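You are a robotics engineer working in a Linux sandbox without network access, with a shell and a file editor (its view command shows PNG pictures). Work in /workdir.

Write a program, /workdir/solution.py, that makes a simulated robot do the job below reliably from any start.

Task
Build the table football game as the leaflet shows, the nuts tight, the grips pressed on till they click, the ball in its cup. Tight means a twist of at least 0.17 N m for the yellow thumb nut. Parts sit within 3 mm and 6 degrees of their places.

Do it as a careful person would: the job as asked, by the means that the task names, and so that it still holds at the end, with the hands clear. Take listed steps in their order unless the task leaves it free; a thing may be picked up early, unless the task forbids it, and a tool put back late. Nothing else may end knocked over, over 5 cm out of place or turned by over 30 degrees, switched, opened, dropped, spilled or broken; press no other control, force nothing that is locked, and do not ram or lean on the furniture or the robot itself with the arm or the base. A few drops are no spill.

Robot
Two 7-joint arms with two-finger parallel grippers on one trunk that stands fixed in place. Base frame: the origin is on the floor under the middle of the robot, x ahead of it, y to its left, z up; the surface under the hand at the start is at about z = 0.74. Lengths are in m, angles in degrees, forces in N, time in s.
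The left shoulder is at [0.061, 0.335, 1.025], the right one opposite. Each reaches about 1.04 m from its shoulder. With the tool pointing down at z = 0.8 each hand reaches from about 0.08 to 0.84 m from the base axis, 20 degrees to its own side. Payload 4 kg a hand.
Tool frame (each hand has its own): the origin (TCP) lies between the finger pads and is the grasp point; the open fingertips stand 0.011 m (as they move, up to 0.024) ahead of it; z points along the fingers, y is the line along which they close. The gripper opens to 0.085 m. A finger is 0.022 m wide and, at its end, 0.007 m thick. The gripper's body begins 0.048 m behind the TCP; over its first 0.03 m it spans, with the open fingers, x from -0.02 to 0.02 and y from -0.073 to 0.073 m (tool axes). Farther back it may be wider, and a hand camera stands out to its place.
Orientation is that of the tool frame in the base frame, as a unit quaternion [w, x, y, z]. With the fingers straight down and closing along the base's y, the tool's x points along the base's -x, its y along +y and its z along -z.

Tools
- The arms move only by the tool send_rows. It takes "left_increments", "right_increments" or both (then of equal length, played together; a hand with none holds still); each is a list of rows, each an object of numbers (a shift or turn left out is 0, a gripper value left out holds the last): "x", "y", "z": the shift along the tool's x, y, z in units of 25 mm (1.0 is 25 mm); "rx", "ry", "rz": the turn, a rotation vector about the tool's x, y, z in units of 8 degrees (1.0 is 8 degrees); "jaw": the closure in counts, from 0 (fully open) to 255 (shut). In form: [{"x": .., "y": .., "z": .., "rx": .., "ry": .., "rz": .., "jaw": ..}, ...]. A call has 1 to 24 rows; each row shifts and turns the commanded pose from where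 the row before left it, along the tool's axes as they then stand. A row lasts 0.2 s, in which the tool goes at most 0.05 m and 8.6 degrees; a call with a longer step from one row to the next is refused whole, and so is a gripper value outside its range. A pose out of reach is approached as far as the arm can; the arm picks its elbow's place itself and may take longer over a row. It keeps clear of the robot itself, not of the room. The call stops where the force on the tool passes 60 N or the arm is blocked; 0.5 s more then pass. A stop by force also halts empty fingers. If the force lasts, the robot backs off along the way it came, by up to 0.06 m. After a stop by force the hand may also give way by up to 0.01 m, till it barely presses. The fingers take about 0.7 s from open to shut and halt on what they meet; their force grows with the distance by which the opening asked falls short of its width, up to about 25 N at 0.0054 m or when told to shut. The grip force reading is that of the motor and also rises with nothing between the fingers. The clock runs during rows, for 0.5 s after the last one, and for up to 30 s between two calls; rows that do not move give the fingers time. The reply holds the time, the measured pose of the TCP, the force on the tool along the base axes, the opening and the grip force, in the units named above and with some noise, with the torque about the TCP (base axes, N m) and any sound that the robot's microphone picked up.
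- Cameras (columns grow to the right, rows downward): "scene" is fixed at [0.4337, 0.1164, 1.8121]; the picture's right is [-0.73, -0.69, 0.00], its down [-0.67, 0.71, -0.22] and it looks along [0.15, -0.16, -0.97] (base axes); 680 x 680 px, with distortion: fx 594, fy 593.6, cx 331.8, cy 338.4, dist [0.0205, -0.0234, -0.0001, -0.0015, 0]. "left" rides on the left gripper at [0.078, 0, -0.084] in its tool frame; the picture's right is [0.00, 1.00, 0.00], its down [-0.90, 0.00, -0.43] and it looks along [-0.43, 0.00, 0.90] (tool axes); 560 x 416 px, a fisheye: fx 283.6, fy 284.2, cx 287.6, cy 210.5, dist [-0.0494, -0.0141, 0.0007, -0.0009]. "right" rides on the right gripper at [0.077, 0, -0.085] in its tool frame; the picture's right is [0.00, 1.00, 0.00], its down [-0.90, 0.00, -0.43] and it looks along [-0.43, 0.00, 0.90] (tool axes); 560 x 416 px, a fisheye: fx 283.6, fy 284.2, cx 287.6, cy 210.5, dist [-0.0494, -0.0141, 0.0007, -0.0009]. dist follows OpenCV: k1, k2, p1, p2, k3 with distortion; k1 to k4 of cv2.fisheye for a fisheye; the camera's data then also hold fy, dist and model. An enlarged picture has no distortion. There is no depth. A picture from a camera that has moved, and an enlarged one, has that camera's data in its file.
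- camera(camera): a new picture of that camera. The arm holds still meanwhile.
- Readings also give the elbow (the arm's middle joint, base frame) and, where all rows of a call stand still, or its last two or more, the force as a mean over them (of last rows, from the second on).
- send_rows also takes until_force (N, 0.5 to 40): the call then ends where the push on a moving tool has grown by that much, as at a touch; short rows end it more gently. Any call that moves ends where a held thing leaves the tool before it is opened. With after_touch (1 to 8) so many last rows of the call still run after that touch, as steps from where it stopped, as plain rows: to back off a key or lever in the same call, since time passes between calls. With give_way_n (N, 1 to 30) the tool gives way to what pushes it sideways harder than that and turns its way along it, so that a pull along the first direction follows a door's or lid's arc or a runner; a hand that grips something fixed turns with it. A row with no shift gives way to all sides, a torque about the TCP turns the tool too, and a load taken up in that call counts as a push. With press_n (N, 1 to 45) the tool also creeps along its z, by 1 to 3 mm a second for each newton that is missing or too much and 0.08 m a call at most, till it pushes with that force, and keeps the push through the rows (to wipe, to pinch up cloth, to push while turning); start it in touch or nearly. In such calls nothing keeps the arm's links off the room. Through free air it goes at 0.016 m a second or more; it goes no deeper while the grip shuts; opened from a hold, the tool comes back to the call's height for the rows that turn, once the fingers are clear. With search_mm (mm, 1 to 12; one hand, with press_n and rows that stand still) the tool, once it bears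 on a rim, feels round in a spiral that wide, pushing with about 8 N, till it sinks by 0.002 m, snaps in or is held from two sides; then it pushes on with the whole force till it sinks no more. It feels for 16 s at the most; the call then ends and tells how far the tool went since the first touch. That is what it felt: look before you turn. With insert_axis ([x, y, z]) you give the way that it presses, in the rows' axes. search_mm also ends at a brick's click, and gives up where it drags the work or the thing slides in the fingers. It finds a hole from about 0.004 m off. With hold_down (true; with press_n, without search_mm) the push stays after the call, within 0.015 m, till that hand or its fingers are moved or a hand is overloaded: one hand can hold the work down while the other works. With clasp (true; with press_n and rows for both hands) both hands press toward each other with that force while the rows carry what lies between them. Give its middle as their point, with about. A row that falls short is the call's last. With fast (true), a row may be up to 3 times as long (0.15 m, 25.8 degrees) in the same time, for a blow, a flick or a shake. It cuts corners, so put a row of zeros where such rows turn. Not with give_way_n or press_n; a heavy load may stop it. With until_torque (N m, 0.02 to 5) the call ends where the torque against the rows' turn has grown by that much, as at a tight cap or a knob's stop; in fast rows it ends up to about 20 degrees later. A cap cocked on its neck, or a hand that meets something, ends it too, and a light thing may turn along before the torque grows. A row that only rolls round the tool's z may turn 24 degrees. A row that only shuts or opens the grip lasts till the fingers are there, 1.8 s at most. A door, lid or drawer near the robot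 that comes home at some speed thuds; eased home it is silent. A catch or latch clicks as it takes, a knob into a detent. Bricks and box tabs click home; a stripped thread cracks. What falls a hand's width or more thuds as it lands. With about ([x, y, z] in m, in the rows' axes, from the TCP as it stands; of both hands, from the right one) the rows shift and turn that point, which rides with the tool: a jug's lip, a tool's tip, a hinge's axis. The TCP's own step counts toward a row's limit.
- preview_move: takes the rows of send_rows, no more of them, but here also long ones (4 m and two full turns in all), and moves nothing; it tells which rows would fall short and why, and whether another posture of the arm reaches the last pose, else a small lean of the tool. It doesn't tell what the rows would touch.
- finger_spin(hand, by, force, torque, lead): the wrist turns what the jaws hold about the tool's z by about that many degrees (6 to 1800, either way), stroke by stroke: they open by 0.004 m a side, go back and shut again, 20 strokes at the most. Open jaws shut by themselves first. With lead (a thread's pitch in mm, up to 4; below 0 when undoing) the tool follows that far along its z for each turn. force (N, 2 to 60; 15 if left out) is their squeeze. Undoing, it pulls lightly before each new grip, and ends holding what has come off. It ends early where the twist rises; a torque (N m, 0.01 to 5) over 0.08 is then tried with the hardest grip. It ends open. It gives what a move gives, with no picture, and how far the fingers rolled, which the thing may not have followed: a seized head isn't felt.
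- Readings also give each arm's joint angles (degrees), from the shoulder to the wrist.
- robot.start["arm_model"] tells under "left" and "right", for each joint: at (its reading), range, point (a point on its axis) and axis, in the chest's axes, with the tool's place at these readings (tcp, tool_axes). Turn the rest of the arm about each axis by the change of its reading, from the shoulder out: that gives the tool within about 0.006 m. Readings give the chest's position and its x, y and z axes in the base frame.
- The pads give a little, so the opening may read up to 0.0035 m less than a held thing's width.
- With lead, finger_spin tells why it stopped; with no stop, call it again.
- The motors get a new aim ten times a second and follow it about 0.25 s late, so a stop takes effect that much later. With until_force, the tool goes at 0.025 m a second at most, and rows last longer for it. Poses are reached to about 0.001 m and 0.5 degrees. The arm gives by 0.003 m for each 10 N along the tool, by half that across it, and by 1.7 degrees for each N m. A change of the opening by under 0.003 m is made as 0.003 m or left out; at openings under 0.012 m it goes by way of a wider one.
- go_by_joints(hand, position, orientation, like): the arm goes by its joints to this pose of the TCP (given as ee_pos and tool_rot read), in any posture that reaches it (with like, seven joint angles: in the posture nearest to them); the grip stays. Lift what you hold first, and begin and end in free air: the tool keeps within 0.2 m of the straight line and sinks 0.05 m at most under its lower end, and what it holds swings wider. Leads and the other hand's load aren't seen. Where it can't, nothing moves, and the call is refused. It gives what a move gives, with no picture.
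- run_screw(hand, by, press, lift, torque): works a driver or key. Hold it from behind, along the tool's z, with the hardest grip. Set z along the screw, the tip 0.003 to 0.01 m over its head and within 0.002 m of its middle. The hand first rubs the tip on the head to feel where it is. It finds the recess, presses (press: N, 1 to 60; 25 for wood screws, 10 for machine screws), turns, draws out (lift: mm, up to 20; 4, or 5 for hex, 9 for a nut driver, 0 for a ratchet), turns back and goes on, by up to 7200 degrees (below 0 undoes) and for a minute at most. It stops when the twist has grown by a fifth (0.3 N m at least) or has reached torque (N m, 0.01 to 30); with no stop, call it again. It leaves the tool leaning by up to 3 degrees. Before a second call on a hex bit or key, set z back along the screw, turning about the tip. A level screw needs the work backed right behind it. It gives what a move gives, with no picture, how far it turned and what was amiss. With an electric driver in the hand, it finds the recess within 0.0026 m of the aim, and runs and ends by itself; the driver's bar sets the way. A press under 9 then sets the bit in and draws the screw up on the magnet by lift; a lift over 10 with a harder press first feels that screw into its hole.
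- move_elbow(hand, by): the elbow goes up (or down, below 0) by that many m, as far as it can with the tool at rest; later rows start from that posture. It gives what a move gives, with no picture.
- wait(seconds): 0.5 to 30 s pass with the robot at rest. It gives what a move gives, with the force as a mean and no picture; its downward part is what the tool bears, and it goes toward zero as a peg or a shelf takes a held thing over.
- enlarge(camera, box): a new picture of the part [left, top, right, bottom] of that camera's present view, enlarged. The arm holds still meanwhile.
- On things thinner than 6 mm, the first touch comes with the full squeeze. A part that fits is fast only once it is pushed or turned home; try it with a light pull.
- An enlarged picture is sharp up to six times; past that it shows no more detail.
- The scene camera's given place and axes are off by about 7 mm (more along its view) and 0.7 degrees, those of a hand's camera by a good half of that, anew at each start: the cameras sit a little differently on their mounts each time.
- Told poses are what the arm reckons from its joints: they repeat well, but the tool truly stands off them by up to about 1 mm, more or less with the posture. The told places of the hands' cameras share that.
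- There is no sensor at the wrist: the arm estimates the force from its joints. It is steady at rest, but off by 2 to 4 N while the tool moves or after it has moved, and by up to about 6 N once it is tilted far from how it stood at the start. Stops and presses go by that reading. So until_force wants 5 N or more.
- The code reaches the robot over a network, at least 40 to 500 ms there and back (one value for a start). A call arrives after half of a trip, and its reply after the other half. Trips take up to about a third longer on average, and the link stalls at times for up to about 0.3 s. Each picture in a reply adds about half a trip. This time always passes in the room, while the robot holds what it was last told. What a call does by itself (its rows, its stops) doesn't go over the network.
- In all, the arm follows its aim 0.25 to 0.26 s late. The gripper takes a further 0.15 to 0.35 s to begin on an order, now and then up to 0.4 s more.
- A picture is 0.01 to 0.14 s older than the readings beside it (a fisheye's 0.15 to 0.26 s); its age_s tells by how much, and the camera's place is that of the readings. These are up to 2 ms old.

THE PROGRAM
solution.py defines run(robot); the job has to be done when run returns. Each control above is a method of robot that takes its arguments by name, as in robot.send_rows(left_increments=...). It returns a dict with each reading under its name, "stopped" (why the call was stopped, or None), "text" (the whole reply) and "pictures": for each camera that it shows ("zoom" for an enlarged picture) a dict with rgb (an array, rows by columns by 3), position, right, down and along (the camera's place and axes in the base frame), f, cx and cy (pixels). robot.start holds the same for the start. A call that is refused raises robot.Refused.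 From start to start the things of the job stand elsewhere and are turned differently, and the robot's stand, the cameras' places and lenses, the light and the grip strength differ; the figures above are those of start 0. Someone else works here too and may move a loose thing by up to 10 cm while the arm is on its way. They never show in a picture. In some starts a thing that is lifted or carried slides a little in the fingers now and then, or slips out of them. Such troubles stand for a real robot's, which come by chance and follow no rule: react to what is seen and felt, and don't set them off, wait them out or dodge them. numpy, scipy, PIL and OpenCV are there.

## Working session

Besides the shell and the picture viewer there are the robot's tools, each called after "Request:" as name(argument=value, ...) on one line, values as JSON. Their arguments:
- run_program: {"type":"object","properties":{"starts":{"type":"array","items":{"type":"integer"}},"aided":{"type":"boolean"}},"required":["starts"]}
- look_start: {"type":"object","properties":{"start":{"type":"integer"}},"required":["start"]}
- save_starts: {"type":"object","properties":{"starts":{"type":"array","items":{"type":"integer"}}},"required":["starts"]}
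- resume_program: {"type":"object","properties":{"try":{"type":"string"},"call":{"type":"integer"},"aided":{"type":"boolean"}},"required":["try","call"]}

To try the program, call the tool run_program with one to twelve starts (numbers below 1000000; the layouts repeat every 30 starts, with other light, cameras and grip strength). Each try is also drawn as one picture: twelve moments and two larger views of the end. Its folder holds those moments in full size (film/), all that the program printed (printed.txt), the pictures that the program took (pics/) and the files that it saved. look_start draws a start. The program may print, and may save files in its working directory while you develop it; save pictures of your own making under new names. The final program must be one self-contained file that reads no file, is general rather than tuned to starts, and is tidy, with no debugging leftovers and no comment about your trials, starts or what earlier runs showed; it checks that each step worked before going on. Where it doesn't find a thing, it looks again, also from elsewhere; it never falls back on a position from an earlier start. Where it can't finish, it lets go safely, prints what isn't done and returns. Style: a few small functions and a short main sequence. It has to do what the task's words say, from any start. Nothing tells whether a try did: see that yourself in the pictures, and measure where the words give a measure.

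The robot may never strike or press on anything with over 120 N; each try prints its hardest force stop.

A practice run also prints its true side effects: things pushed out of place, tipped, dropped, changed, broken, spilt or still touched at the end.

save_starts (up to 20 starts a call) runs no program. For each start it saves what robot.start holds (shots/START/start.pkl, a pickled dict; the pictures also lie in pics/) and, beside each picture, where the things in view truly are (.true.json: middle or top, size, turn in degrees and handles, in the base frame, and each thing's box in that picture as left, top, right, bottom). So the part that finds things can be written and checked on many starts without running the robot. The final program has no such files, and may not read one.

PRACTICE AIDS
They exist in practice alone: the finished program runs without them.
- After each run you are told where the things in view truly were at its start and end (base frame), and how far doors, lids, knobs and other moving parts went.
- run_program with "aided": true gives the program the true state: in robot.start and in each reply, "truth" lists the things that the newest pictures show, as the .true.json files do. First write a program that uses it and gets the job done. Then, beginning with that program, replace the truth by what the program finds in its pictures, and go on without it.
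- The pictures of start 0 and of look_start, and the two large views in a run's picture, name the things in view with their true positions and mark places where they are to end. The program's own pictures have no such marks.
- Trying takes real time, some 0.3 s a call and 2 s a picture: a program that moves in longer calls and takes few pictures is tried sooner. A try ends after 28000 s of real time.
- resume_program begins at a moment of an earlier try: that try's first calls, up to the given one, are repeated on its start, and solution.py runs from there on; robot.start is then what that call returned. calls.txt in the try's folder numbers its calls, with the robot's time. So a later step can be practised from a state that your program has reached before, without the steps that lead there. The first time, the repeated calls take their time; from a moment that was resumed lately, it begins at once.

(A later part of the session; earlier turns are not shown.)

```bash
cd /workdir; ls dev; wc -l dev/*.py | tail -40; ls runs | tail -20
```

```text
[ctx3] grip slides on freely, force only in last 1.5mm, snap between 9 and 25 N; arms soft (0.55 mm/N) -> push both hands by position. search_mm tilts tool 9deg: avoid for grips. nut total roll ~2170deg. full run ~20 min real. log/show calls must stay on own lines (stripped mechanically).
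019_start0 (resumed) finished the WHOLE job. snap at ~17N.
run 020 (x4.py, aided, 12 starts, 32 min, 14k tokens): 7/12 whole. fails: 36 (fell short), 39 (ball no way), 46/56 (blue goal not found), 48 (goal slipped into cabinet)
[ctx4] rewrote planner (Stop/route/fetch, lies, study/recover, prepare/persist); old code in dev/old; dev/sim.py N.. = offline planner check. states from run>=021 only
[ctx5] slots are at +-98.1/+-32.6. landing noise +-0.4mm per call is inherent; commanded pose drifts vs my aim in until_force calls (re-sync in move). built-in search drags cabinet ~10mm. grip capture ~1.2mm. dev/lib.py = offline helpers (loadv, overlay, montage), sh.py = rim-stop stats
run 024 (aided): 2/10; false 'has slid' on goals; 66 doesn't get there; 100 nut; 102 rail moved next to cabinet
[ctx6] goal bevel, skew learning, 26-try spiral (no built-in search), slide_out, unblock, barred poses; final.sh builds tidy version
a_base.py
b_vision.py
build.sh
c_models.py
d1.py
d10.py
d11.py
d2.py
d3.py
d4.py
d5.py
d6.py
d7.py
d8.py
d9.py
d_find.py
dbg.py
dims.py
e1.py
e2.py
e3.py
e4.py
e_shop.py
ed.py
f_steps.py
final.sh
g1.py
g2.py
g3.py
lib.py
lib0.py
m0.png
m1.png
mont.py
mountL23.pkl
mountR23.pkl
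old
rect.py
s1.txt
s2.txt
sh.py
sim.py
sim2.py
sim3.py
st.py
t0.py
t1.py
t2.py
v.png
v.py
w.py
x1.py
x2.py
x3.py
x4.py
x5.py
x6.py
z_run.py
    25 dev/d5.py
    13 dev/d6.py
     5 dev/d7.py
    26 dev/d8.py
    15 dev/d9.py
   109 dev/d_find.py
    92 dev/dbg.py
    72 dev/dims.py
    13 dev/e1.py
    48 dev/e2.py
    29 dev/e3.py
    13 dev/e4.py
   527 dev/e_shop.py
     4 dev/ed.py
   354 dev/f_steps.py
    10 dev/g1.py
    17 dev/g2.py
    17 dev/g3.py
    24 dev/lib.py
    52 dev/lib0.py
    15 dev/mont.py
    33 dev/rect.py
    15 dev/sh.py
    54 dev/sim.py
    26 dev/sim2.py
    36 dev/sim3.py
    21 dev/st.py
    18 dev/t0.py
    18 dev/t1.py
     9 dev/t2.py
    11 dev/v.py
    10 dev/w.py
    11 dev/x1.py
     6 dev/x2.py
     8 dev/x3.py
     8 dev/x4.py
    25 dev/x5.py
     7 dev/x6.py
    18 dev/z_run.py
  2599 total
022_start0
023_start64
023_start66
023_start69
023_start76
023_start78
023_start80
023_start82
023_start84
024_start100
024_start102
024_start103
024_start104
024_start105
024_start64
024_start66
024_start82
024_start92
024_start97
025_start102
```

```bash
cd /workdir/dev; cat a_base.py; cat build.sh final.sh; cat z_run.py; cat x4.py; cat dbg.py
```

```text
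from functools import lru_cache
from itertools import product

import cv2
import numpy as np
from scipy.spatial.transform import Rotation

TABLE = 0.74
UP = np.array([0.0, 0.0, 1.0])


class Trouble(Exception):
    """A step has not worked."""


# ---------------------------------------------------------------- poses (4 x 4 matrices)

def shift(x=0.0, y=0.0, z=0.0):
    pose = np.eye(4)
    pose[:3, 3] = x, y, z
    return pose


def turn(x=0.0, y=0.0, z=0.0):
    """The pose of a rotation vector given in degrees."""
    pose = np.eye(4)
    pose[:3, :3] = cv2.Rodrigues(np.radians(np.array([x, y, z], float)))[0]
    return pose


def inv(pose):
    return np.linalg.inv(pose)


def apply(pose, points):
    return np.asarray(points, float) @ pose[:3, :3].T + pose[:3, 3]


def rotvec(pose):
    return Rotation.from_matrix(pose[:3, :3]).as_rotvec(degrees=True)


def wrap(angle, period=360.0):
    return (angle + period / 2) % period - period / 2


def slant(pose):
    """The rotation vector that takes the pose's z axis off the vertical."""
    axis = pose[:3, 2] * np.sign(pose[2, 2])
    across = np.cross(UP, axis)
    return across * np.degrees(np.arccos(min(1.0, axis[2]))) / max(np.linalg.norm(across), 1e-9)


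def heading(pose):
    """Where the pose's x axis points once it is set upright."""
    upright = turn(*-slant(pose)) @ pose
    return np.degrees(np.arctan2(upright[1, 0], upright[0, 0]))


def steepness(tool):
    """How far the fingers are from pointing straight down."""
    return np.degrees(np.arccos(np.clip(-tool[2, 2], -1, 1)))


def downward(point, yaw=0.0, lean=0.0):
    """A tool pose with the fingers down, the camera toward yaw, the wrist leaning that way."""
    return shift(*point) @ turn(z=yaw) @ turn(y=lean) @ turn(x=180)


def gap(a, b):
    return np.linalg.norm(a[:3, 3] - b[:3, 3]), np.linalg.norm(rotvec(inv(a) @ b))


# ---------------------------------------------------------------- arms

class Arm:
    def __init__(self, robot, side):
        self.robot, self.side = robot, side
        self.sign = 1 if side == "left" else -1
        model, start = robot.start["arm_model"][side], robot.start
        chest = shift(*start["chest position"])
        chest[:3, :3] = np.transpose(start["chest axes"])
        self.points = apply(chest, model["point"])
        self.axes = np.array(model["axis"]) @ chest[:3, :3].T
        self.zero, self.limits = np.array(model["at"]), np.array(model["range"])
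        self.shoulder = self.points[1]
        self.load, self.held, self.source, self.sounds = None, None, None, ""
        self.take(start)
        self.home = self.aim = self.pose
        self.lens = start["pictures"][side]
        self.camera = inv(self.pose) @ camera_pose(self.lens)
        self.balance, self.mount, self.fitness = np.ones(3), np.eye(4), 0.5
        self.skews, self.barred = [np.zeros(3)], []

    def take(self, reply):
        self.reply = reply
        self.sounds += "".join(line for line in reply.get("text", "").splitlines() if line.startswith("heard"))
        w, x, y, z = reply[self.side + "_tool_rot"]
        self.pose = shift(*reply[self.side + "_ee_pos"])
        self.pose[:3, :3] = Rotation.from_quat([x, y, z, w]).as_matrix()
        self.joints = np.array(reply[self.side + "_joint angles"])
        self.force = np.array(reply[self.side + "_force"])
        self.opening = reply[self.side + "_opening"]
        return reply

    def forward(self, joints):
        """The tool's pose at these joint angles, and its Jacobian."""
        chain, points, axes = np.eye(4), [], []
        for point, axis, angle in zip(self.points, self.axes, joints - self.zero):
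            points.append(apply(chain, point))
            axes.append(chain[:3, :3] @ axis)
            link = turn(*axis * angle)
            link[:3, 3] = point - link[:3, :3] @ point
            chain = chain @ link
        pose = chain @ self.home
        return pose, np.vstack([np.cross(axes, pose[:3, 3] - points).T, np.transpose(axes)])

    def posture(self, pose, bend=22.0, margin=8.0):
        """Joint angles with the elbow up and a little out that reach the pose, or None."""
        wrist = apply(pose, [0, 0, -0.31]) - self.shoulder
        if not 0.3 < np.linalg.norm(wrist) < 0.735:
            return None
        bearing = np.degrees(np.arctan2(wrist[1], wrist[0]))
        roll = self.sign * wrap(bearing - heading(pose))
        joints = np.array([-self.sign * bearing - 10, 45, -20, 65, 15, 75, roll])
        free = [0, 1, 3, 4, 5, 6]
        for _ in range(30):
            now, jacobian = self.forward(joints)
            error = np.r_[pose[:3, 3] - now[:3, 3], np.radians(rotvec(pose @ inv(now)))]
            if np.abs(error).max() < 2e-4:
                joints = wrap(joints)
                inside = (joints > self.limits[:, 0] + margin) & (joints < self.limits[:, 1] - margin)
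                return joints if inside.all() and joints[3] > bend else None
            step = np.degrees(np.linalg.lstsq(jacobian[:, free], error, rcond=1e-3)[0])
            joints[free] += step * min(1, 20 / np.abs(step).max())
        return None

    def rows(self, target, step, swing=8.0):
        """Rows along a straight line, turning the way round that the wrist allows; a long load is kept level."""
        start = self.aim
        spin = wrap(heading(target) - heading(start))
        if abs(spin) > 45 and (joints := self.posture(target, 0, 0)) is not None:
            wanted = -self.sign * (joints - self.joints)[[0, 6]].sum()
            spin = wanted + wrap(spin - wanted)
        level = self.load is not None and radius(self.load.shape) > 0.1
        first, final = (slant(turn(z=-level * heading(pose)) @ pose) for pose in (start, target))
        way, lean = target[:3, 3] - start[:3, 3], final - first
        count = int(max(1, np.ceil(np.linalg.norm(way) / step), np.ceil((abs(spin) + np.linalg.norm(lean)) / swing)))
        rows, last = [], start
        for part in np.arange(1, count + 1) / count:
            yaw, tilt = turn(z=heading(start) + spin * part), turn(*first + lean * part)
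            pose = (yaw @ tilt if level else tilt @ yaw) @ turn(x=180)
            pose[:3, 3] = start[:3, 3] + way * part
            change, last = inv(last) @ pose, pose
            values = np.r_[change[:3, 3] / 0.025, rotvec(change) / 8]
            rows.append(dict(zip(("x", "y", "z", "rx", "ry", "rz"), values.tolist())))
        return rows

    def send(self, rows, **options):
        reply = self.take(self.robot.send_rows(**{self.side + "_increments": rows}, **options))
        if self.load and (self.opening < 0.002 or "left the tool" in (reply["stopped"] or "")):
            part, self.load, self.aim = self.load, None, self.pose
            part.last = self.pose @ self.held
            raise Trouble(f"the {part.name} slipped out of the fingers")
        return reply

    def move(self, *targets, step=0.045, **options):
        """Go through the poses in straight lines; tells whether the last was reached."""
        rows = []
        for target in targets:
            rows += self.rows(target, min(step, 0.025) if self.load else step)
            self.aim = target
        rows += [] if options else [{}] * 3
        for first in range(0, len(rows), 24):
            if self.send(rows[first:first + 24], **options)["stopped"]:
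                break
        if not self.reply["stopped"] and not self.arrived():
            self.send([{}] * 8)
        arrived = self.arrived() and not self.reply["stopped"]
        self.aim = shift(*0.5 * (self.pose - self.aim)[:3, 3]) @ self.aim if arrived else self.pose
        return arrived

    def arrived(self):
        distance, angle = gap(self.pose, self.aim)
        return distance < 0.005 and angle < 2.5

    def swing(self, target):
        """Go by the joints, into the usual posture; tells whether the robot did."""
        x, y, z, w = Rotation.from_matrix(target[:3, :3]).as_quat()
        try:
            self.take(self.robot.go_by_joints(hand=self.side, position=target[:3, 3].tolist(),
                                              orientation=[w, x, y, z], like=self.posture(target, 0, 0).tolist()))
        except self.robot.Refused:
            return False
        self.aim = self.pose if self.reply["stopped"] else target
        return not self.reply["stopped"]

    def trim(self, target):
        """Take out what is left between the tool and a pose that it has nearly reached."""
        for _ in range(2):
            distance, angle = gap(self.pose, target)
            if distance > 0.0008 or angle > 0.4:
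                self.aim = self.pose
                self.move(target)

    def push(self, way):
        """Shift the aim, however far the tool follows it."""
        target = shift(*way) @ self.aim
        self.send(self.rows(target, 0.002) + [{}])
        self.aim = self.pose if self.reply["stopped"] else target

    def jaws(self, opening):
        """Open or shut to so many mm."""
        self.send([{"jaw": int(np.clip(round((85.3 - opening) / 0.334), 0, 255))}])

    def check(self, done, what):
        if not done:
            raise Trouble(f"{what} ({(self.reply['stopped'] or 'the hand fell short').split(';')[0]})")
#!/bin/bash
cd /workdir/dev && cat a_base.py b_vision.py c_models.py d_find.py e_shop.py f_steps.py "$@" > ../solution.py && python3 -m py_compile ../solution.py
#!/bin/bash
cd /workdir/dev && cat a_base.py b_vision.py c_models.py d_find.py e_shop.py f_steps.py z_run.py | grep -vE '^\s*(log\(|show\(|save\(|strict\(|log_)' > ../solution.py && python3 -m py_compile ../solution.py && python3 -m pyflakes ../solution.py 2>/dev/null; wc -l ../solution.py
def stand_clear(shop):
    for _ in range(3):
        try:
            let_go(shop)
            shop.use("left")
            return park(shop.arms["left"])
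        except (Trouble, shop.robot.Refused) as trouble:
            print(f"standing clear: {trouble}")


def run(robot):
    shop = Shop(robot)
    for part in shop.parts:
        if not persist(shop, part):
            break
    stand_clear(shop)
    missing = [part.name for part in shop.parts if part.seat is None]
    print("Not mounted: " + ", ".join(missing) if missing else "The game is built.")
MAXT=5
def run(robot):
    shop=Shop(Spy(robot))
    for i,p in enumerate(shop.parts):
        if not persist(shop,p): return
        save(shop,str(i))
    for a in shop.arms.values(): park(a)
    log('DONE')


import pickle, time, os
_LOG = open('log.txt', 'w')
_T = {'robot': None, 'n': 0, 't': 0}
def _fmt(v):
    if isinstance(v, np.ndarray) and v.shape == (4, 4):
        s = np.linalg.norm(slant(v))
        return '[%.1f %.1f %.1f y%.1f%s]' % (*(v[:3, 3] * 1000), heading(v), ' s%.1f' % s if s > 0.05 else '')
    if isinstance(v, (float, np.floating)): return '%.4g' % v
    if isinstance(v, np.ndarray): return str(np.round(v, 2))
    if isinstance(v, tuple): return '(' + ','.join(map(_fmt, v)) + ')'
    return str(v)
def log(*a):
    print('#%d t%.0f' % (_T['n'], _T['t']), *map(_fmt, a), file=_LOG, flush=True)
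def show(a, tag='', cond=True):
    if not cond: return
    r = a.reply
    extra = [l[:400] for l in r['text'].split('\n') if not l.startswith(('left_', 'right_', 'time_s', 'chest', 'left joints', 'right joints', 'stopped'))]
    log(tag, a.side[0], a.pose, 'off', ((a.pose[:3, 3] - a.aim[:3, 3]) * 1000).round(1), 'F', a.force, 'T', r[a.side + '_torque'], 'o', a.opening, r[a.side + '_grasp_force'], 'J', a.joints.round().astype(int), r['stopped'] and r['stopped'][:200], *extra)
class Spy:
    def __init__(self, robot, first=0):
        self.r = robot; self.start = robot.start; self.Refused = robot.Refused; _T['n'] = first
        if not first: _T['start'] = dict(robot.start, pictures={k: dict(v, rgb=None) for k, v in robot.start['pictures'].items()})
    def __getattr__(self, name):
        f = getattr(self.r, name)
        def call(**k):
            _T['n'] += 1
            r = f(**k)
            _T['t'] = r.get('time_s', _T['t'])
            if name == 'finger_spin' and not _T.get('keys'): _T['keys'] = 1; log('KEYS', [k for k in r if not k.startswith(('left', 'right'))])
            if 'truth' in r: _T['truth'] = r['truth']
            t = r.get('text', '')
            if r.get('stopped') and 'as was asked' not in r['stopped'] and 'torque asked' not in r['stopped'] and 'it sank' not in r['stopped']: log('STOPPED', r['stopped'][:250])
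            for l in t.split('\n'):
                if l.lower().startswith(('sound', 'heard', 'microphone')): log('SOUND', l[:150])
            return r
        return call
_look = look
def look(arm, at=None, margin=25):
    v = _look(arm, at, margin)
    os.makedirs('v', exist_ok=True)
    q = View.__new__(View); q.__dict__ = dict(v.__dict__); q.rgb = (np.clip(v.rgb / 1.6, 0, 1) * 255).astype('u1')
    pickle.dump(dict(q.__dict__, tool=arm.pose, side=arm.side), open('v/%d.pkl' % _T['n'], 'wb'))
    return v
def save(shop, name):
    ps = [shop.cabinet, shop.rack] + shop.parts
    d = dict(start=_T['start'], n=_T['n'], top=shop.top, backdrop=shop.backdrop.astype('f2'), retries=shop.retries,
             parts=[(p.pose, p.seat, p.last, p.berth) for p in ps],
             arms={s: {k: v for k, v in a.__dict__.items() if k not in ('robot', 'reply', 'load', 'lens')} for s, a in shop.arms.items()})
    pickle.dump(d, open('state_%s.pkl' % name, 'wb')); log('STATE', name)
def restore(robot, path):
    d = pickle.load(open('/workdir/runs/' + path, 'rb'))
    spy = Spy(robot, d['n']); spy.start = _T['start'] = d['start']
    shop = Shop(spy)
    shop.top, shop.backdrop, shop.retries = d['top'], d['backdrop'].astype('f4'), d['retries']
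    for p, q in zip([shop.cabinet, shop.rack] + shop.parts, d['parts']):
        p.pose, p.seat, p.last, p.berth = q
        if p.seat is not None: shop.cabinet.shape = shop.cabinet.shape + placed(p.shape, p.seat)
    shop.stock()
    for s, a in shop.arms.items():
        a.__dict__.update(d['arms'][s]); a.take(robot.start); a.aim = a.pose
    return shop
_fit = fit
def fit(views, solids, guess, freedom, around=(), search=0.006, mount_freedom=None):
    out = _fit(views, solids, guess, freedom, around, search, mount_freedom)
    if len(views) == 1 or _T.get('all'):
        v = views[-1]; im = np.clip(v.rgb * 190, 0, 255).astype('u1')[:, :, ::-1].copy()
        P, n, c = v.outline(placed(solids, out[0]), around)
        if len(P):
            m, f = v.edges(P, n, c, 3)
            for u, mm_, ff in zip(v.project(P), m, f):
                cv2.circle(im, tuple(np.round(u * 8).astype(int)), 5, (255, 255, 0) if ff and abs(mm_) < 1.5 else (255, 0, 255), -1, shift=3)
        os.makedirs('f', exist_ok=True); k = 0
        while os.path.exists('f/%d_%d.jpg' % (_T['n'], k)): k += 1
        cv2.imwrite('f/%d_%d.jpg' % (_T['n'], k), im, [1, 92])
    return out
np.set_printoptions(suppress=True, precision=2, linewidth=200)
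def strict(t):
    _T['troubles'] = _T.get('troubles', 0) + 1
    if _T['troubles'] > MAXT: raise SystemExit(0)
MAXT = 6
def true_hold(arm):
    tr = _T.get('truth')
    if not tr: return ''
    tr = tr['things'] if isinstance(tr, dict) else tr
    p = arm.pose @ arm.held
    pts = np.vstack([c for _, c in placed(arm.load.shape, p)]); mid = (pts.min(0) + pts.max(0)) / 2
    c = [t for t in tr if arm.load.kind in t['name'] and 'centre' in t]
    if not c: return 'no truth'
    t = min(c, key=lambda t: np.linalg.norm(np.array(t['centre']) - mid))
    return 'TRUE %s %s' % (_fmt(1000 * (np.array(t['centre']) - mid) @ arm.pose[:3, :3]), {k: v for k, v in t.items() if k not in ('name', 'centre', 'box', 'size', 'handles', 'foot_top_z')})
```

```bash
cd /workdir/dev; cat e_shop.py
```

```text
# ---------------------------------------------------------------- the work table

WIDE = [90, 0, 470, 380]
LOW, HIGH = np.array([0.28, -0.76]), np.array([1.06, 0.88])
SIZE = tuple(np.ceil((HIGH - LOW) / CELL).astype(int))
CLEAR, UNDER = TABLE + 0.115, TABLE + 0.04


class Shop:
    """The arms, the parts and what is known of where they are."""

    def __init__(self, robot):
        self.robot = robot
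        self.arms = {side: Arm(robot, side) for side in ("left", "right")}
        self.parts = kit()
        self.cabinet, self.rack = Part("cabinet", cabinet_shape()), Part("rack", rack_shape())
        self.top, self.backdrop = None, np.zeros(SIZE, np.float32)
        self.retries = 0
        self.stock()

    def stock(self):
        """The rack's shape takes in what is still in it."""
        self.rack.shape = rack_shape() + [solid for part in self.parts if part.berth is not None for solid in placed(part.shape, part.berth)]

    def loose(self):
        return [part for part in self.parts if part.seat is None and part.berth is None]

    def solids(self, *but):
        return [solid for part in [self.cabinet, self.rack] + self.loose() if part not in but for solid in part.solids()]

    def heights(self, *but):
        return np.maximum(footprint(self.solids(*but), LOW, SIZE), self.backdrop)

    def use(self, side):
        """The arm on that side, with the other one out of its way."""
        for arm in self.arms.values():
            if arm.side != side:
                park(arm)
        return self.arms[side]

    def variation(self):
        """Between -1 and 1, and different after each mishap, so that a new look is taken from elsewhere."""
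        return wrap(0.76 * self.retries, 2.0)


def cells(points):
    return tuple(np.clip(np.round((np.asarray(points)[..., :2] - LOW) / CELL).astype(int), 0, np.array(SIZE) - 1).T)


def overhead(arm, pose):
    """The pose raised till hand and load clear everything, and drawn in till the arm reaches it."""
    lowest = apply(pose, hand_points(0))[:, 2].min()
    if arm.load:
        lowest = min(lowest, corners_of(placed(arm.load.shape, pose @ arm.held))[:, 2].min())
    raised = shift(z=max(0, CLEAR - lowest + (steepness(pose) / 2500 if arm.load else 0.05))) @ pose
    options = (shift(*part * (arm.shoulder - pose[:3, 3])[:2]) @ raised for part in np.arange(0, 0.4, 0.01))
    return next((option for option in options if arm.posture(option, 16, 2) is not None), raised)


def travel(arm, target):
    """Go to a pose; unless it is close by, over the top of everything."""
    distance, angle = gap(arm.aim, target)
    over = [overhead(arm, pose) for pose in (arm.aim, target) if distance > 0.012 or angle > 8]
    if over and arm.load is None and abs(arm.joints[2] + 20) > 25 and arm.posture(over[1], 0, 0) is not None:
        arm.move(over[0])
        over = [] if arm.swing(over[1]) else over[1:]
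    arm.move(*over, target)
    distance, angle = gap(arm.pose, target)
    show(arm, "SHORT", distance > 0.005 or angle > 2.5)
    if distance > 0.015 or angle > 6:
        arm.barred.append(target)
        raise Trouble(f"the {arm.side} hand doesn't get there")


def park(arm):
    rest = downward([0.38, 0.55 * arm.sign, 1.02])
    if gap(arm.pose, rest)[0] > 0.02:
        travel(arm, rest)


def sidestep(arm, count=1):
    """Move the camera a little, which also takes it out of a glare."""
    way = turn(z=70 * (1 - count))[:3, :3] @ (arm.aim[:3, 1] * [1, 1, 0])
    travel(arm, overhead(arm, shift(*0.07 * way * np.sign(way @ (arm.shoulder - arm.aim[:3, 3]))) @ arm.aim))


def framing(arm, solids, margin):
    """The square of the hand camera's fisheye picture that holds these solids."""
    points = apply(inv(arm.pose @ arm.camera @ arm.mount), corners_of(solids))
    across = np.linalg.norm(points[:, :2], axis=1, keepdims=True) + 1e-9
    angle = np.arctan2(across, points[:, 2:])
    pixels = points[:, :2] / across * angle * (1 + arm.lens["dist"][0] * angle ** 2) * arm.lens["f"]
    pixels = np.clip(pixels + [arm.lens["cx"], arm.lens["cy"]], WIDE[:2], WIDE[2:])
    size = int(np.clip(np.ptp(pixels, axis=0).max() + 2 * margin, 130, 380))
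    left, top = np.clip((pixels.min(0) + pixels.max(0) - size) // 2, WIDE[:2], np.subtract(WIDE[2:], size)).astype(int).tolist()
    return [left, top, left + size, top + size]


def look(arm, at=None, margin=25):
    """A view from the hand's camera: one enlarged on some solids, or a wide one in which the load counts as hidden."""
    picture = arm.robot.enlarge(camera=arm.side, box=framing(arm, at, margin) if at else WIDE)["pictures"]["zoom"]
    arm.pose = camera_pose(picture) @ inv(arm.camera)
    load = masked(placed(arm.load.shape, arm.held)) if arm.load and not at else []
    return View(picture, arm.balance, arm.mount, placed(hand_shape(1000 * arm.opening) + load, arm.pose))


# ---------------------------------------------------------------- surveying and searching

NEEDED, SURE = {"goal": 0.25, "grip": 0.25, "ball": 0.25}, 0.4


def touches(solids, others):
    return (footprint(solids, LOW, SIZE) * footprint(others, LOW, SIZE)).any()


def locate(shop, part, plan, anyhow=False):
    """The quality and pose of the best match for the part where nothing else is known to be.

    It is sought standing on the table or, with anyhow, lying in any way on anything.
    """
    around, table = shop.solids(part), (plan.grid[..., 0] < 0.96) * (1 if shop.top is None else shop.top[cells(plan.grid)].T)
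    tops = {TABLE: table * (grown(footprint(around, plan.low, plan.size), 0.004) == 0)}
    anyhow = anyhow and part.seats
    if anyhow:
        near = grown(footprint(shop.cabinet.solids() + shop.rack.solids(), plan.low, plan.size), 0.02) > 0
        tops.update({TABLE + height: near for height in ((0.012, 0.046, 0.062) if part.kind == "ball" else (0.012, 0.062, 0.076))})
    guesses = [guess for lie in (part.lies + part.hangs if anyhow else part.lies[:1]) for height, allowed in tops.items()
               if allowed.any() for guess in plan.matches(part, lie, height, allowed, 2 if anyhow else 3)]
    results = settle(part, plan.views, guesses, around)
    leaning = [pose for _, pose in results[:5] if anyhow and pose is not None and touches(placed(part.shape, pose), around)]
    tilted = settle(part, plan.views, leaning, around, LOOSE, turns=1)
    log("locate", part.name, *results[:3], "tilted", *tilted[:2])
    quality, pose = results[0] if results[0][0] > 0.85 * tilted[0][0] else tilted[0]
    return quality, pose if quality > NEEDED.get(part.kind, 0.15) else None


def scan(shop, side):
    """Views of this arm's half of the table."""
    arm, views = shop.use(side), []
    arm.jaws(85)
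    for x, y, lean in ((0.5, 0.47 + 0.05 * arm.sign, 0), (0.7, 0.42, -20), (0.7, 0.15, -20), (0.5, 0.12, 0)):
        travel(arm, overhead(arm, downward([x, y * arm.sign + 0.06 * shop.variation(), 1.0], 15 * shop.variation(), lean)))
        views.append(look(arm))
    return views


def calibrate(shop, arm, views, spot):
    """Find how the camera sits on its mount, from views of the cabinet with the hand turned."""
    views, pose, mount = list(views), shop.cabinet.pose, arm.mount
    for aside, yaw in ((0, 120), (0, 30), (0, -60), (0.12, -120)):
        travel(arm, overhead(arm, downward(np.add(spot, [0, aside * arm.sign, 0]), yaw * arm.sign)))
        views.append(look(arm))
    for search in (0.012, 0.004):
        pose, share, change = fit(views, shop.cabinet.shape, pose, FLAT, shop.solids(shop.cabinet), search, [5, 5, 5, 0.5, 0.5, 0.5])
        mount = mount @ change
    log("calibrate", arm.side, share, pose, mount)
    if share > 0.85 * arm.fitness:
        shop.cabinet.pose, arm.mount, arm.fitness = pose, mount, share


def map_table(shop, plan):
    """Find the table's top and the things on it, and heights to keep over for what stands at its back."""
    bare = cv2.morphologyEx((plan.layer("table", TABLE) > 0.6).astype(np.uint8), cv2.MORPH_OPEN, np.ones((7, 7)))
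    outline = max(cv2.findContours(bare, cv2.RETR_EXTERNAL, cv2.CHAIN_APPROX_SIMPLE)[0], key=cv2.contourArea)
    shop.top = cv2.fillConvexPoly(np.zeros_like(bare), np.round(cv2.boxPoints(cv2.minAreaRect(outline))).astype(np.int32), 1)
    for part in [shop.rack] + sorted(shop.loose(), key=lambda part: ["bar", "goal", "rail", "grip", "nut"].index(part.kind)):
        part.pose = locate(shop, part, plan)[1]
    strange = (1 - bare) * shop.top * (plan.grid[..., 0] > 0.82) * (grown(shop.heights(), 0.02) == 0)
    strange = cv2.morphologyEx(strange, cv2.MORPH_OPEN, np.ones((15, 15)))
    shop.backdrop = strange * (TABLE + 0.02 + 1.5 * clearance(strange))


def survey(shop):
    """Tune both hands' cameras to the light and to their mounts, and map the table."""
    views = []
    for side in ("right", "left"):
        arm = shop.arms[side]
        arm.balance = np.ones(3)
        own = scan(shop, side)
        arm.balance = table_colour(own[1])
        for view in own:
            view.rgb /= arm.balance / arm.balance.mean()
        if shop.cabinet.pose is None:
            shop.cabinet.pose = locate(shop, shop.cabinet, Plan(own, (0.4, -0.3), (0.96, 0.4)))[1]
        need(shop.cabinet)
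        calibrate(shop, arm, own, [0.6, 0.03, 0.95])
        views += own
    map_table(shop, Plan(views, LOW, HIGH))


def study(shop, part, near):
    """Look at a place from three sides; gives the quality and pose of the best match for the part there."""
    point, reach = np.clip(near[:2, 3], [0.42, -0.62], [0.92, 0.72]), 0.11 + radius(part.shape)
    arm, views = shop.use("left" if point[1] > 0 else "right"), []
    bearing = np.degrees(np.arctan2(*(point - arm.shoulder[:2])[::-1]))
    square = placed([("hidden", np.array([[x, y, 0] for x in (-reach, reach) for y in (-reach, reach)]))], shift(*point, TABLE + 0.03))
    arm.jaws(85)
    for yaw in np.array([-100, 0, 100]) + 25 * shop.variation():
        poses = [shift(*point, TABLE) @ turn(z=bearing) @ turn(y=-lean) @ downward([0, 0, 0.17 + 0.3 * reach], yaw) @ shift(x=0.04)
                 for lean in range(0, 50, 8)]
        travel(arm, overhead(arm, next((pose for pose in poses if arm.posture(pose) is not None), poses[0])))
        views.append(look(arm, square, 0))
    return locate(shop, part, Plan(views, point - reach, point + reach, shop.solids()), anyhow=True)


def need(*things):
    for thing in things:
        if thing.pose is None:
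            raise Trouble(f"the {thing.name} isn't found")


def review(shop):
    """Look over the table again, and search for what isn't where it should be: near there, or else anywhere."""
    views, things = scan(shop, "left") + scan(shop, "right"), [shop.cabinet, shop.rack] + shop.loose()
    for thing in things:
        quality = thing.pose is not None and settle(thing, views, [thing.pose], shop.solids(thing), turns=1)[0][0]
        log("review", thing.name, quality)
        if quality < 0.25:
            thing.lose()
    for thing in (thing for thing in things if thing.pose is None):
        finds = [(0.0, None) if thing.last is None else study(shop, thing, thing.last)]
        if finds[0][0] < SURE and (guess := locate(shop, thing, Plan(views, LOW, HIGH, shop.solids()), anyhow=True)[1]) is not None:
            finds.append(study(shop, thing, guess))
        thing.pose = max(finds, key=lambda find: find[0])[1]


# ---------------------------------------------------------------- choosing grasps and places

class Room:
    """Rates poses of an arm by reach and by the room left round the fingers, which may reach under the rods."""

    def __init__(self, arm, shop, solids, care=1.0, back=0.09):
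        low = [solid for solid in solids if solid[1][:, 2].min() < UNDER]
        maps = [np.maximum(np.maximum(footprint(some, LOW, SIZE), shop.backdrop), TABLE) for some in (low, solids)]
        self.layers = [(np.dstack([grown(heights, by) for heights in maps]), care * cost)
                       for by, cost in ((0, np.inf), (0.002, 6), (0.006, 2), (0.012, 0.5))]
        self.arm, self.back = arm, back

    def cost(self, tool, opening, steepest=STEEPEST):
        if steepness(tool) > steepest:
            return np.inf
        points = apply(tool, hand_points(opening))
        under = cells(points) + ((points[:, 2] > UNDER) * 1,)
        cost = next((cost for layer, cost in self.layers if (layer[under] > points[:, 2]).any()), 0) + steepness(tool) / 30
        for pose, bend, margin in ((tool, 22, 8), (tool @ shift(z=-self.back), 10, 4), (shift(z=0.06) @ tool, 10, 4)):
            barred = any(np.less(gap(pose, other), (0.03, 20)).all() for other in self.arm.barred)
            if cost == np.inf or barred or (joints := self.arm.posture(pose, bend, margin)) is None:
                return np.inf
            cost += ((joints[6] / 150) ** 4 + (joints[5] / 110) ** 12 + (15 / joints[3]) ** 2) / 3
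        return cost


def wide(grasp):
    """The opening with which a grasp is begun."""
    return 85 if grasp.width > 60 else grasp.width + 14


class Stop:
    """Poses in which a part may be taken or left, each with an effort; holds the best of them for each grasp."""

    def __init__(self, part, poses, rate):
        poses = [(effort, pose @ twist) for effort, pose in poses for twist in part.twists] or [(np.inf, np.eye(4))]
        table = np.array([[effort + rate(pose @ grasp.tool, grasp) for grasp in part.grasps] for effort, pose in poses])
        self.costs, self.poses = table.min(0), [poses[index][1] for index in table.argmin(0)]

    def to(self, other):
        return (self.costs + other.costs).min()


def spots(shop, part, arm):
    """Places on the bare table within reach and out of the cabinet's way, the roomiest and nearest first."""
    inside, bare = clearance(shop.top), clearance(shop.heights(part) == 0)
    room = np.minimum(np.minimum(bare, inside + 0.012), np.minimum(clearance(1 - reserved(shop)) + 0.012, 0.04))
    room[(inside < 0.014) | (reserved(shop) > 0)] = 0
    grid = np.moveaxis(np.indices(SIZE), 0, -1) * CELL + LOW
    near = (np.linalg.norm(grid - arm.shoulder[:2], axis=2) < 0.67) * (grid[..., 1] * arm.sign > -0.05) * (np.abs(grid[..., 1]) < 0.6)
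    distance, found = np.linalg.norm(grid - part.pose[:2, 3], axis=2), []
    lying = np.degrees(np.arctan2(part.pose[1, 0], part.pose[0, 0]))
    for yaw in np.arange(0, 180, 15) if part.kind == "rail" else lying + np.arange(0, 360, 45):
        around = cv2.erode(room, stamp(placed(part.shape, part.lies[0]), yaw))
        score = np.where(near & (around > 0.012), around - 0.04 * distance - 2e-5 * abs(wrap(yaw - lying, 180 if part.kind == "rail" else 360)), -np.inf)
        cell = np.unravel_index(score.argmax(), SIZE)
        if np.isfinite(score[cell]):
            found.append((score[cell], shift(*grid[cell], TABLE) @ turn(z=yaw)))
    return [spot for _, spot in sorted(found, key=lambda spot: -spot[0])][:8]


def table_stops(shop, part, arm, lies):
    room, places = Room(arm, shop, shop.solids(part)), spots(shop, part, arm)
    return [Stop(part, [(0.1 * rank, spot @ lie)], lambda tool, grasp: room.cost(tool, wide(grasp)))
            for lie in lies for rank, spot in enumerate(places)]


def route(shop, part, ends):
    """The first leg of the easiest way to one of the stops that ends(arm) gives, with rests on the table if need be.

    Gives the arm, the grasp, the part's poses at both ends of the leg and whether that is all of the way, or None.
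    """
    for arm in sorted(shop.arms.values(), key=lambda arm: arm.side != part.side):
        room, goals = Room(arm, shop, shop.solids(part)), ends(arm)
        start = Stop(part, [(0, part.pose)], lambda tool, grasp: room.cost(tool, wide(grasp)))
        for lies in ((), part.lies[:1], part.lies) if start.costs.min() < np.inf else ():
            stops = goals + (table_stops(shop, part, arm, lies) if lies else [])
            onward = [0 if stop in goals else np.inf for stop in stops]
            for _ in range(3):
                onward = [min([own] + [5 + stop.to(other) + rest for other, rest in zip(stops, onward)]) for stop, own in zip(stops, onward)]
            cost, stop = min(((start.to(stop) + rest, stop) for stop, rest in zip(stops, onward)), key=lambda way: way[0], default=(np.inf, None))
            if cost < np.inf:
                best = (start.costs + stop.costs).argmin()
                log("route", part.name, arm.side, cost, part.grasps[best].width, start.poses[best] @ part.grasps[best].tool, stop.poses[best] @ part.grasps[best].tool, stop in goals)
                return arm, part.grasps[best], start.poses[best], stop.poses[best], stop in goals
    return None


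# ---------------------------------------------------------------- picking and putting

def upright_round(part):
    return part.kind == "ball" or part.kind == "nut" and abs(part.pose[2, 2]) > 0.95


def inspect(shop, arm, part):
    """Look closely at where the part lies, again from elsewhere while it is in doubt."""
    views = []
    for needed in (0.4, 0.25, 0.8 * NEEDED.get(part.kind, 0.15)):
        if views:
            sidestep(arm, len(views))
        views.append(look(arm, part.solids()))
        results = settle(part, views, [part.pose], shop.solids(part), ROUND if upright_round(part) else FLAT, 0.005, 1 if upright_round(part) else None)
        quality, pose = results[0]
        log("inspect", part.name, quality, results[1][0], pose, gap(part.pose, pose) if pose is not None else None)
        if quality > needed:
            part.pose = pose
            return
    if shop.rack.pose is not None and gap(shop.rack.pose, part.pose)[0] < 0.12:
        shop.rack.lose()
    part.lose()
    raise Trouble(f"the {part.name} isn't where it was")


def sight_load(arm):
    """How well the load is seen in the fingers and how it has moved there; it is taken to have slid only if that is plain."""
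    shape, seen = placed(arm.load.shape, arm.held), arm.pose @ shift(*np.median(arm.skews, 0))
    view = look(arm, placed(shape, arm.pose), 35)
    poses = [fit([view], shape, seen, freedom, search=0.005)[0] for freedom in ([2, 0.5] + [0.01] * 4, [4, 0.5, 3, 0.01, 4, 0.01])]
    shifted, slid = ((view.agreement(placed(shape, pose)), inv(seen) @ pose) for pose in poses)
    log("hold", arm.load.name, view.agreement(placed(shape, seen)), shifted[0], slid[0], shifted[1][:3, 3] * 1000, slid[1][:3, 3] * 1000, rotvec(slid[1])[1], true_hold(arm), np.median(arm.skews, 0) * 1000)
    plain = slid[0] > shifted[0] + 0.1 and (abs(slid[1][2, 3]) > 0.0018 or abs(rotvec(slid[1])[1]) > 2.5)
    return slid if plain else shifted


def inspect_hold(arm, fresh=False):
    """Allow for where the load sits in the fingers. An offset that fresh grasps keep showing is the camera's own skew."""
    if arm.load.kind == "ball":
        return
    quality, change = sight_load(arm)
    if quality < 0.35:
        sidestep(arm)
        quality, change = sight_load(arm)
    distance, angle = gap(np.eye(4), change)
    if fresh and angle < 0.5:
        skew = np.median(arm.skews, 0)
        arm.skews.append(skew + change[:3, 3])
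        change = shift(*skew - np.median(arm.skews, 0)) @ change
    if quality > 0.3:
        arm.held = change @ arm.held
    if quality <= 0.3 or distance > 0.005 or angle > 5:
        raise Trouble(f"the {arm.load.name} has slid in the fingers")


def grab(arm, part, grasp):
    """Go down over the part and shut the fingers on it."""
    tool = part.pose @ grasp.tool @ shift(z=-0.004 * (part.kind == "ball"))
    travel(arm, tool @ shift(z=-0.09))
    part.lose()
    arm.check(arm.move(tool, until_force=8), f"no way down to the {part.name}")
    arm.trim(tool)
    if part.kind == "ball":
        arm.jaws(23)
        arm.move(arm.aim @ shift(z=0.008), step=0.001, until_force=5)
        show(arm, "rim")
    arm.jaws(0)
    log("grasp", part.name, arm.opening, grasp.width)
    if not -4.5 < 1000 * arm.opening - grasp.width < 2:
        raise Trouble(f"the fingers missed the {part.name}")
    held, centred = inv(arm.pose) @ part.last, inv(grasp.tool)
    arm.load, arm.held, arm.source = part, shift(held[0, 3] - centred[0, 3], 0, held[2, 3] - centred[2, 3]) @ centred, part.last


def pick(shop, arm, part, grasp, planned):
    """Lift the part; tells False, with nothing touched, if from close by it turns out to lie otherwise."""
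    shop.use(arm.side).jaws(wide(grasp))
    travel(arm, planned @ grasp.tool @ shift(z=-0.09))
    part.pose = planned
    inspect(shop, arm, part)
    if gap(planned, part.pose)[1] > 20:
        return False
    grab(arm, part, grasp)
    arm.check(arm.move(shift(z=0.06) @ arm.aim), f"the {part.name} isn't lifted")
    inspect_hold(arm, fresh=True)
    return True


def release(arm, by=9):
    """Open the fingers by so many mm and draw them back."""
    part, arm.load = arm.load, None
    part.last = arm.pose @ arm.held
    arm.jaws(1000 * arm.opening + (4 if part.kind == "ball" else by))
    arm.move(arm.aim @ shift(z=-0.06))


def touch_down(arm, pose):
    """Lower the load to a pose; tells whether it got there before it bore on something."""
    tool = pose @ inv(arm.held)
    travel(arm, shift(z=0.06) @ tool)
    arm.move(shift(z=-0.006) @ tool, until_force=6)
    show(arm, "set down")
    return arm.pose[2, 3] - tool[2, 3] < 0.005 + 0.04 * radius(arm.load.shape)


def set_down(arm, pose):
    part = arm.load
    if not touch_down(arm, pose):
        raise Trouble(f"something is in the way of the {part.name}")
    release(arm, 14)
    part.pose = pose


def lying_on(shop, area):
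    """The loose parts that lie on these cells of the table, the tallest first."""
    parts = [part for part in shop.loose() if part.pose is not None and corners_of(part.solids())[:, 2].min() < TABLE + 0.005
             and (area * footprint(part.solids(), LOW, SIZE)).any()]
    return sorted(parts, key=lambda part: -corners_of(part.solids())[:, 2].max())


def aside(shop, part):
    return lambda arm: table_stops(shop, part, arm, part.lies[:1])


def unblock(shop, part):
    """Put aside a neighbour that leaves the fingers no room; tells whether there was one."""
    for other in lying_on(shop, grown(footprint(part.solids(), LOW, SIZE), 0.03)):
        if other is not part and route(shop, other, aside(shop, other)):
            set_down(*fetch(shop, other, aside(shop, other)))
            return True
    return False


def over(shop, part, above):
    """The cells where other things reach higher than the part's foot: those clear above it, or the rest."""
    foot, top = np.percentile(corners_of(part.solids())[:, 2], [0, 100])
    solids = [(colour, corners) for colour, corners in shop.solids(part)
              if corners[:, 2].max() > foot + 0.003 and (corners[:, 2].min() > top) == above]
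    return footprint(solids, LOW, SIZE) > 0


def way_out(shop, part):
    """The shift along the ground that brings the part most into the open and into reach, or None."""
    walls, own = over(shop, part, False) | (shop.top == 0), np.argwhere(footprint(part.solids(), LOW, SIZE))
    room = np.minimum(clearance(~(walls | over(shop, part, True))), 0.045)

    def rate(way):
        under = cells(LOW + own * CELL + way[:2])
        far = min(np.linalg.norm((part.pose[:3, 3] + way - arm.shoulder)[:2]) for arm in shop.arms.values())
        return walls[under].sum(), room[under].min() - 0.1 * np.linalg.norm(way) - 0.5 * max(0, far - 0.68)

    (touching, score), best = rate(np.zeros(3)), None
    for spin in spins(15):
        for way in np.arange(0.008, 0.1, 0.004)[:, None] * spin[:3, 0]:
            hits, value = rate(way)
            if hits > touching:
                break
            if value > score + 0.001:
                score, best = value, way
    return best


def slide_out(shop, part):
    """Press on a part that the fingers can't get round and slide it into the open; tells whether there was a way."""
    corners, way = corners_of(part.solids()), way_out(shop, part)
    if way is None or corners[:, 2].min() > TABLE + 0.016:
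        return False
    point = np.r_[(corners.min(0) + corners.max(0))[:2] / 2 - 0.003 * way[:2] / np.linalg.norm(way), corners[:, 2].max()]
    options, bearing = [], np.degrees(np.arctan2(way[1], way[0]))
    for arm in shop.arms.values():
        room = Room(arm, shop, shop.solids(part))
        for aslant, lean, yaw in product(range(0, 360, 45), (0, 15, 25, 35), range(0, 360, 90)):
            tool = turn(z=bearing + aslant) @ turn(y=lean) @ downward([0, 0, 0], yaw)
            tips = apply(tool, corners_of(hand_shape(0)[:2]))
            tool = shift(*point - tips[tips[:, 2] < tips[:, 2].min() + 0.0003].mean(0)) @ tool
            options.append((room.cost(tool, 0) + room.cost(shift(*way) @ tool, 0) + aslant / 1e4, arm, tool))
    cost, arm, tool = min(options, key=lambda option: option[0])
    log("slide", part.name, way * 1000, cost, arm.side, tool)
    if cost == np.inf:
        return False
    shop.use(arm.side).jaws(0)
    travel(arm, tool @ shift(z=-0.07))
    part.lose()
    arm.move(tool @ shift(z=0.004), until_force=5)
    show(arm, "pressed")
    arm.push(-0.002 * UP)
    show(arm, "pressed")
    arm.move(shift(*way) @ arm.aim, step=0.004, until_force=25)
    show(arm, "slid")
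    arm.move(arm.aim @ shift(z=-0.07))
    part.pose = study(shop, part, shift(*way) @ part.last)[1]
    log("slid to", part.last, part.pose)
    need(part)
    return True


def fetch(shop, part, ends):
    """Take the part in a grasp that suits one of the ends; gives the arm and the pose that it is bound for."""
    for _ in range(8):
        covered = (over(shop, part, True) * footprint(part.solids(), LOW, SIZE)).any()
        leg = None if covered else route(shop, part, ends)
        if leg is None and not (unblock(shop, part) or slide_out(shop, part)):
            break
        if leg is not None:
            arm, grasp, start, end, last = leg
            if pick(shop, arm, part, grasp, start):
                if last:
                    return arm, end
                set_down(arm, end)
    part.lose()
    raise Trouble(f"no way is found to move the {part.name}")
```

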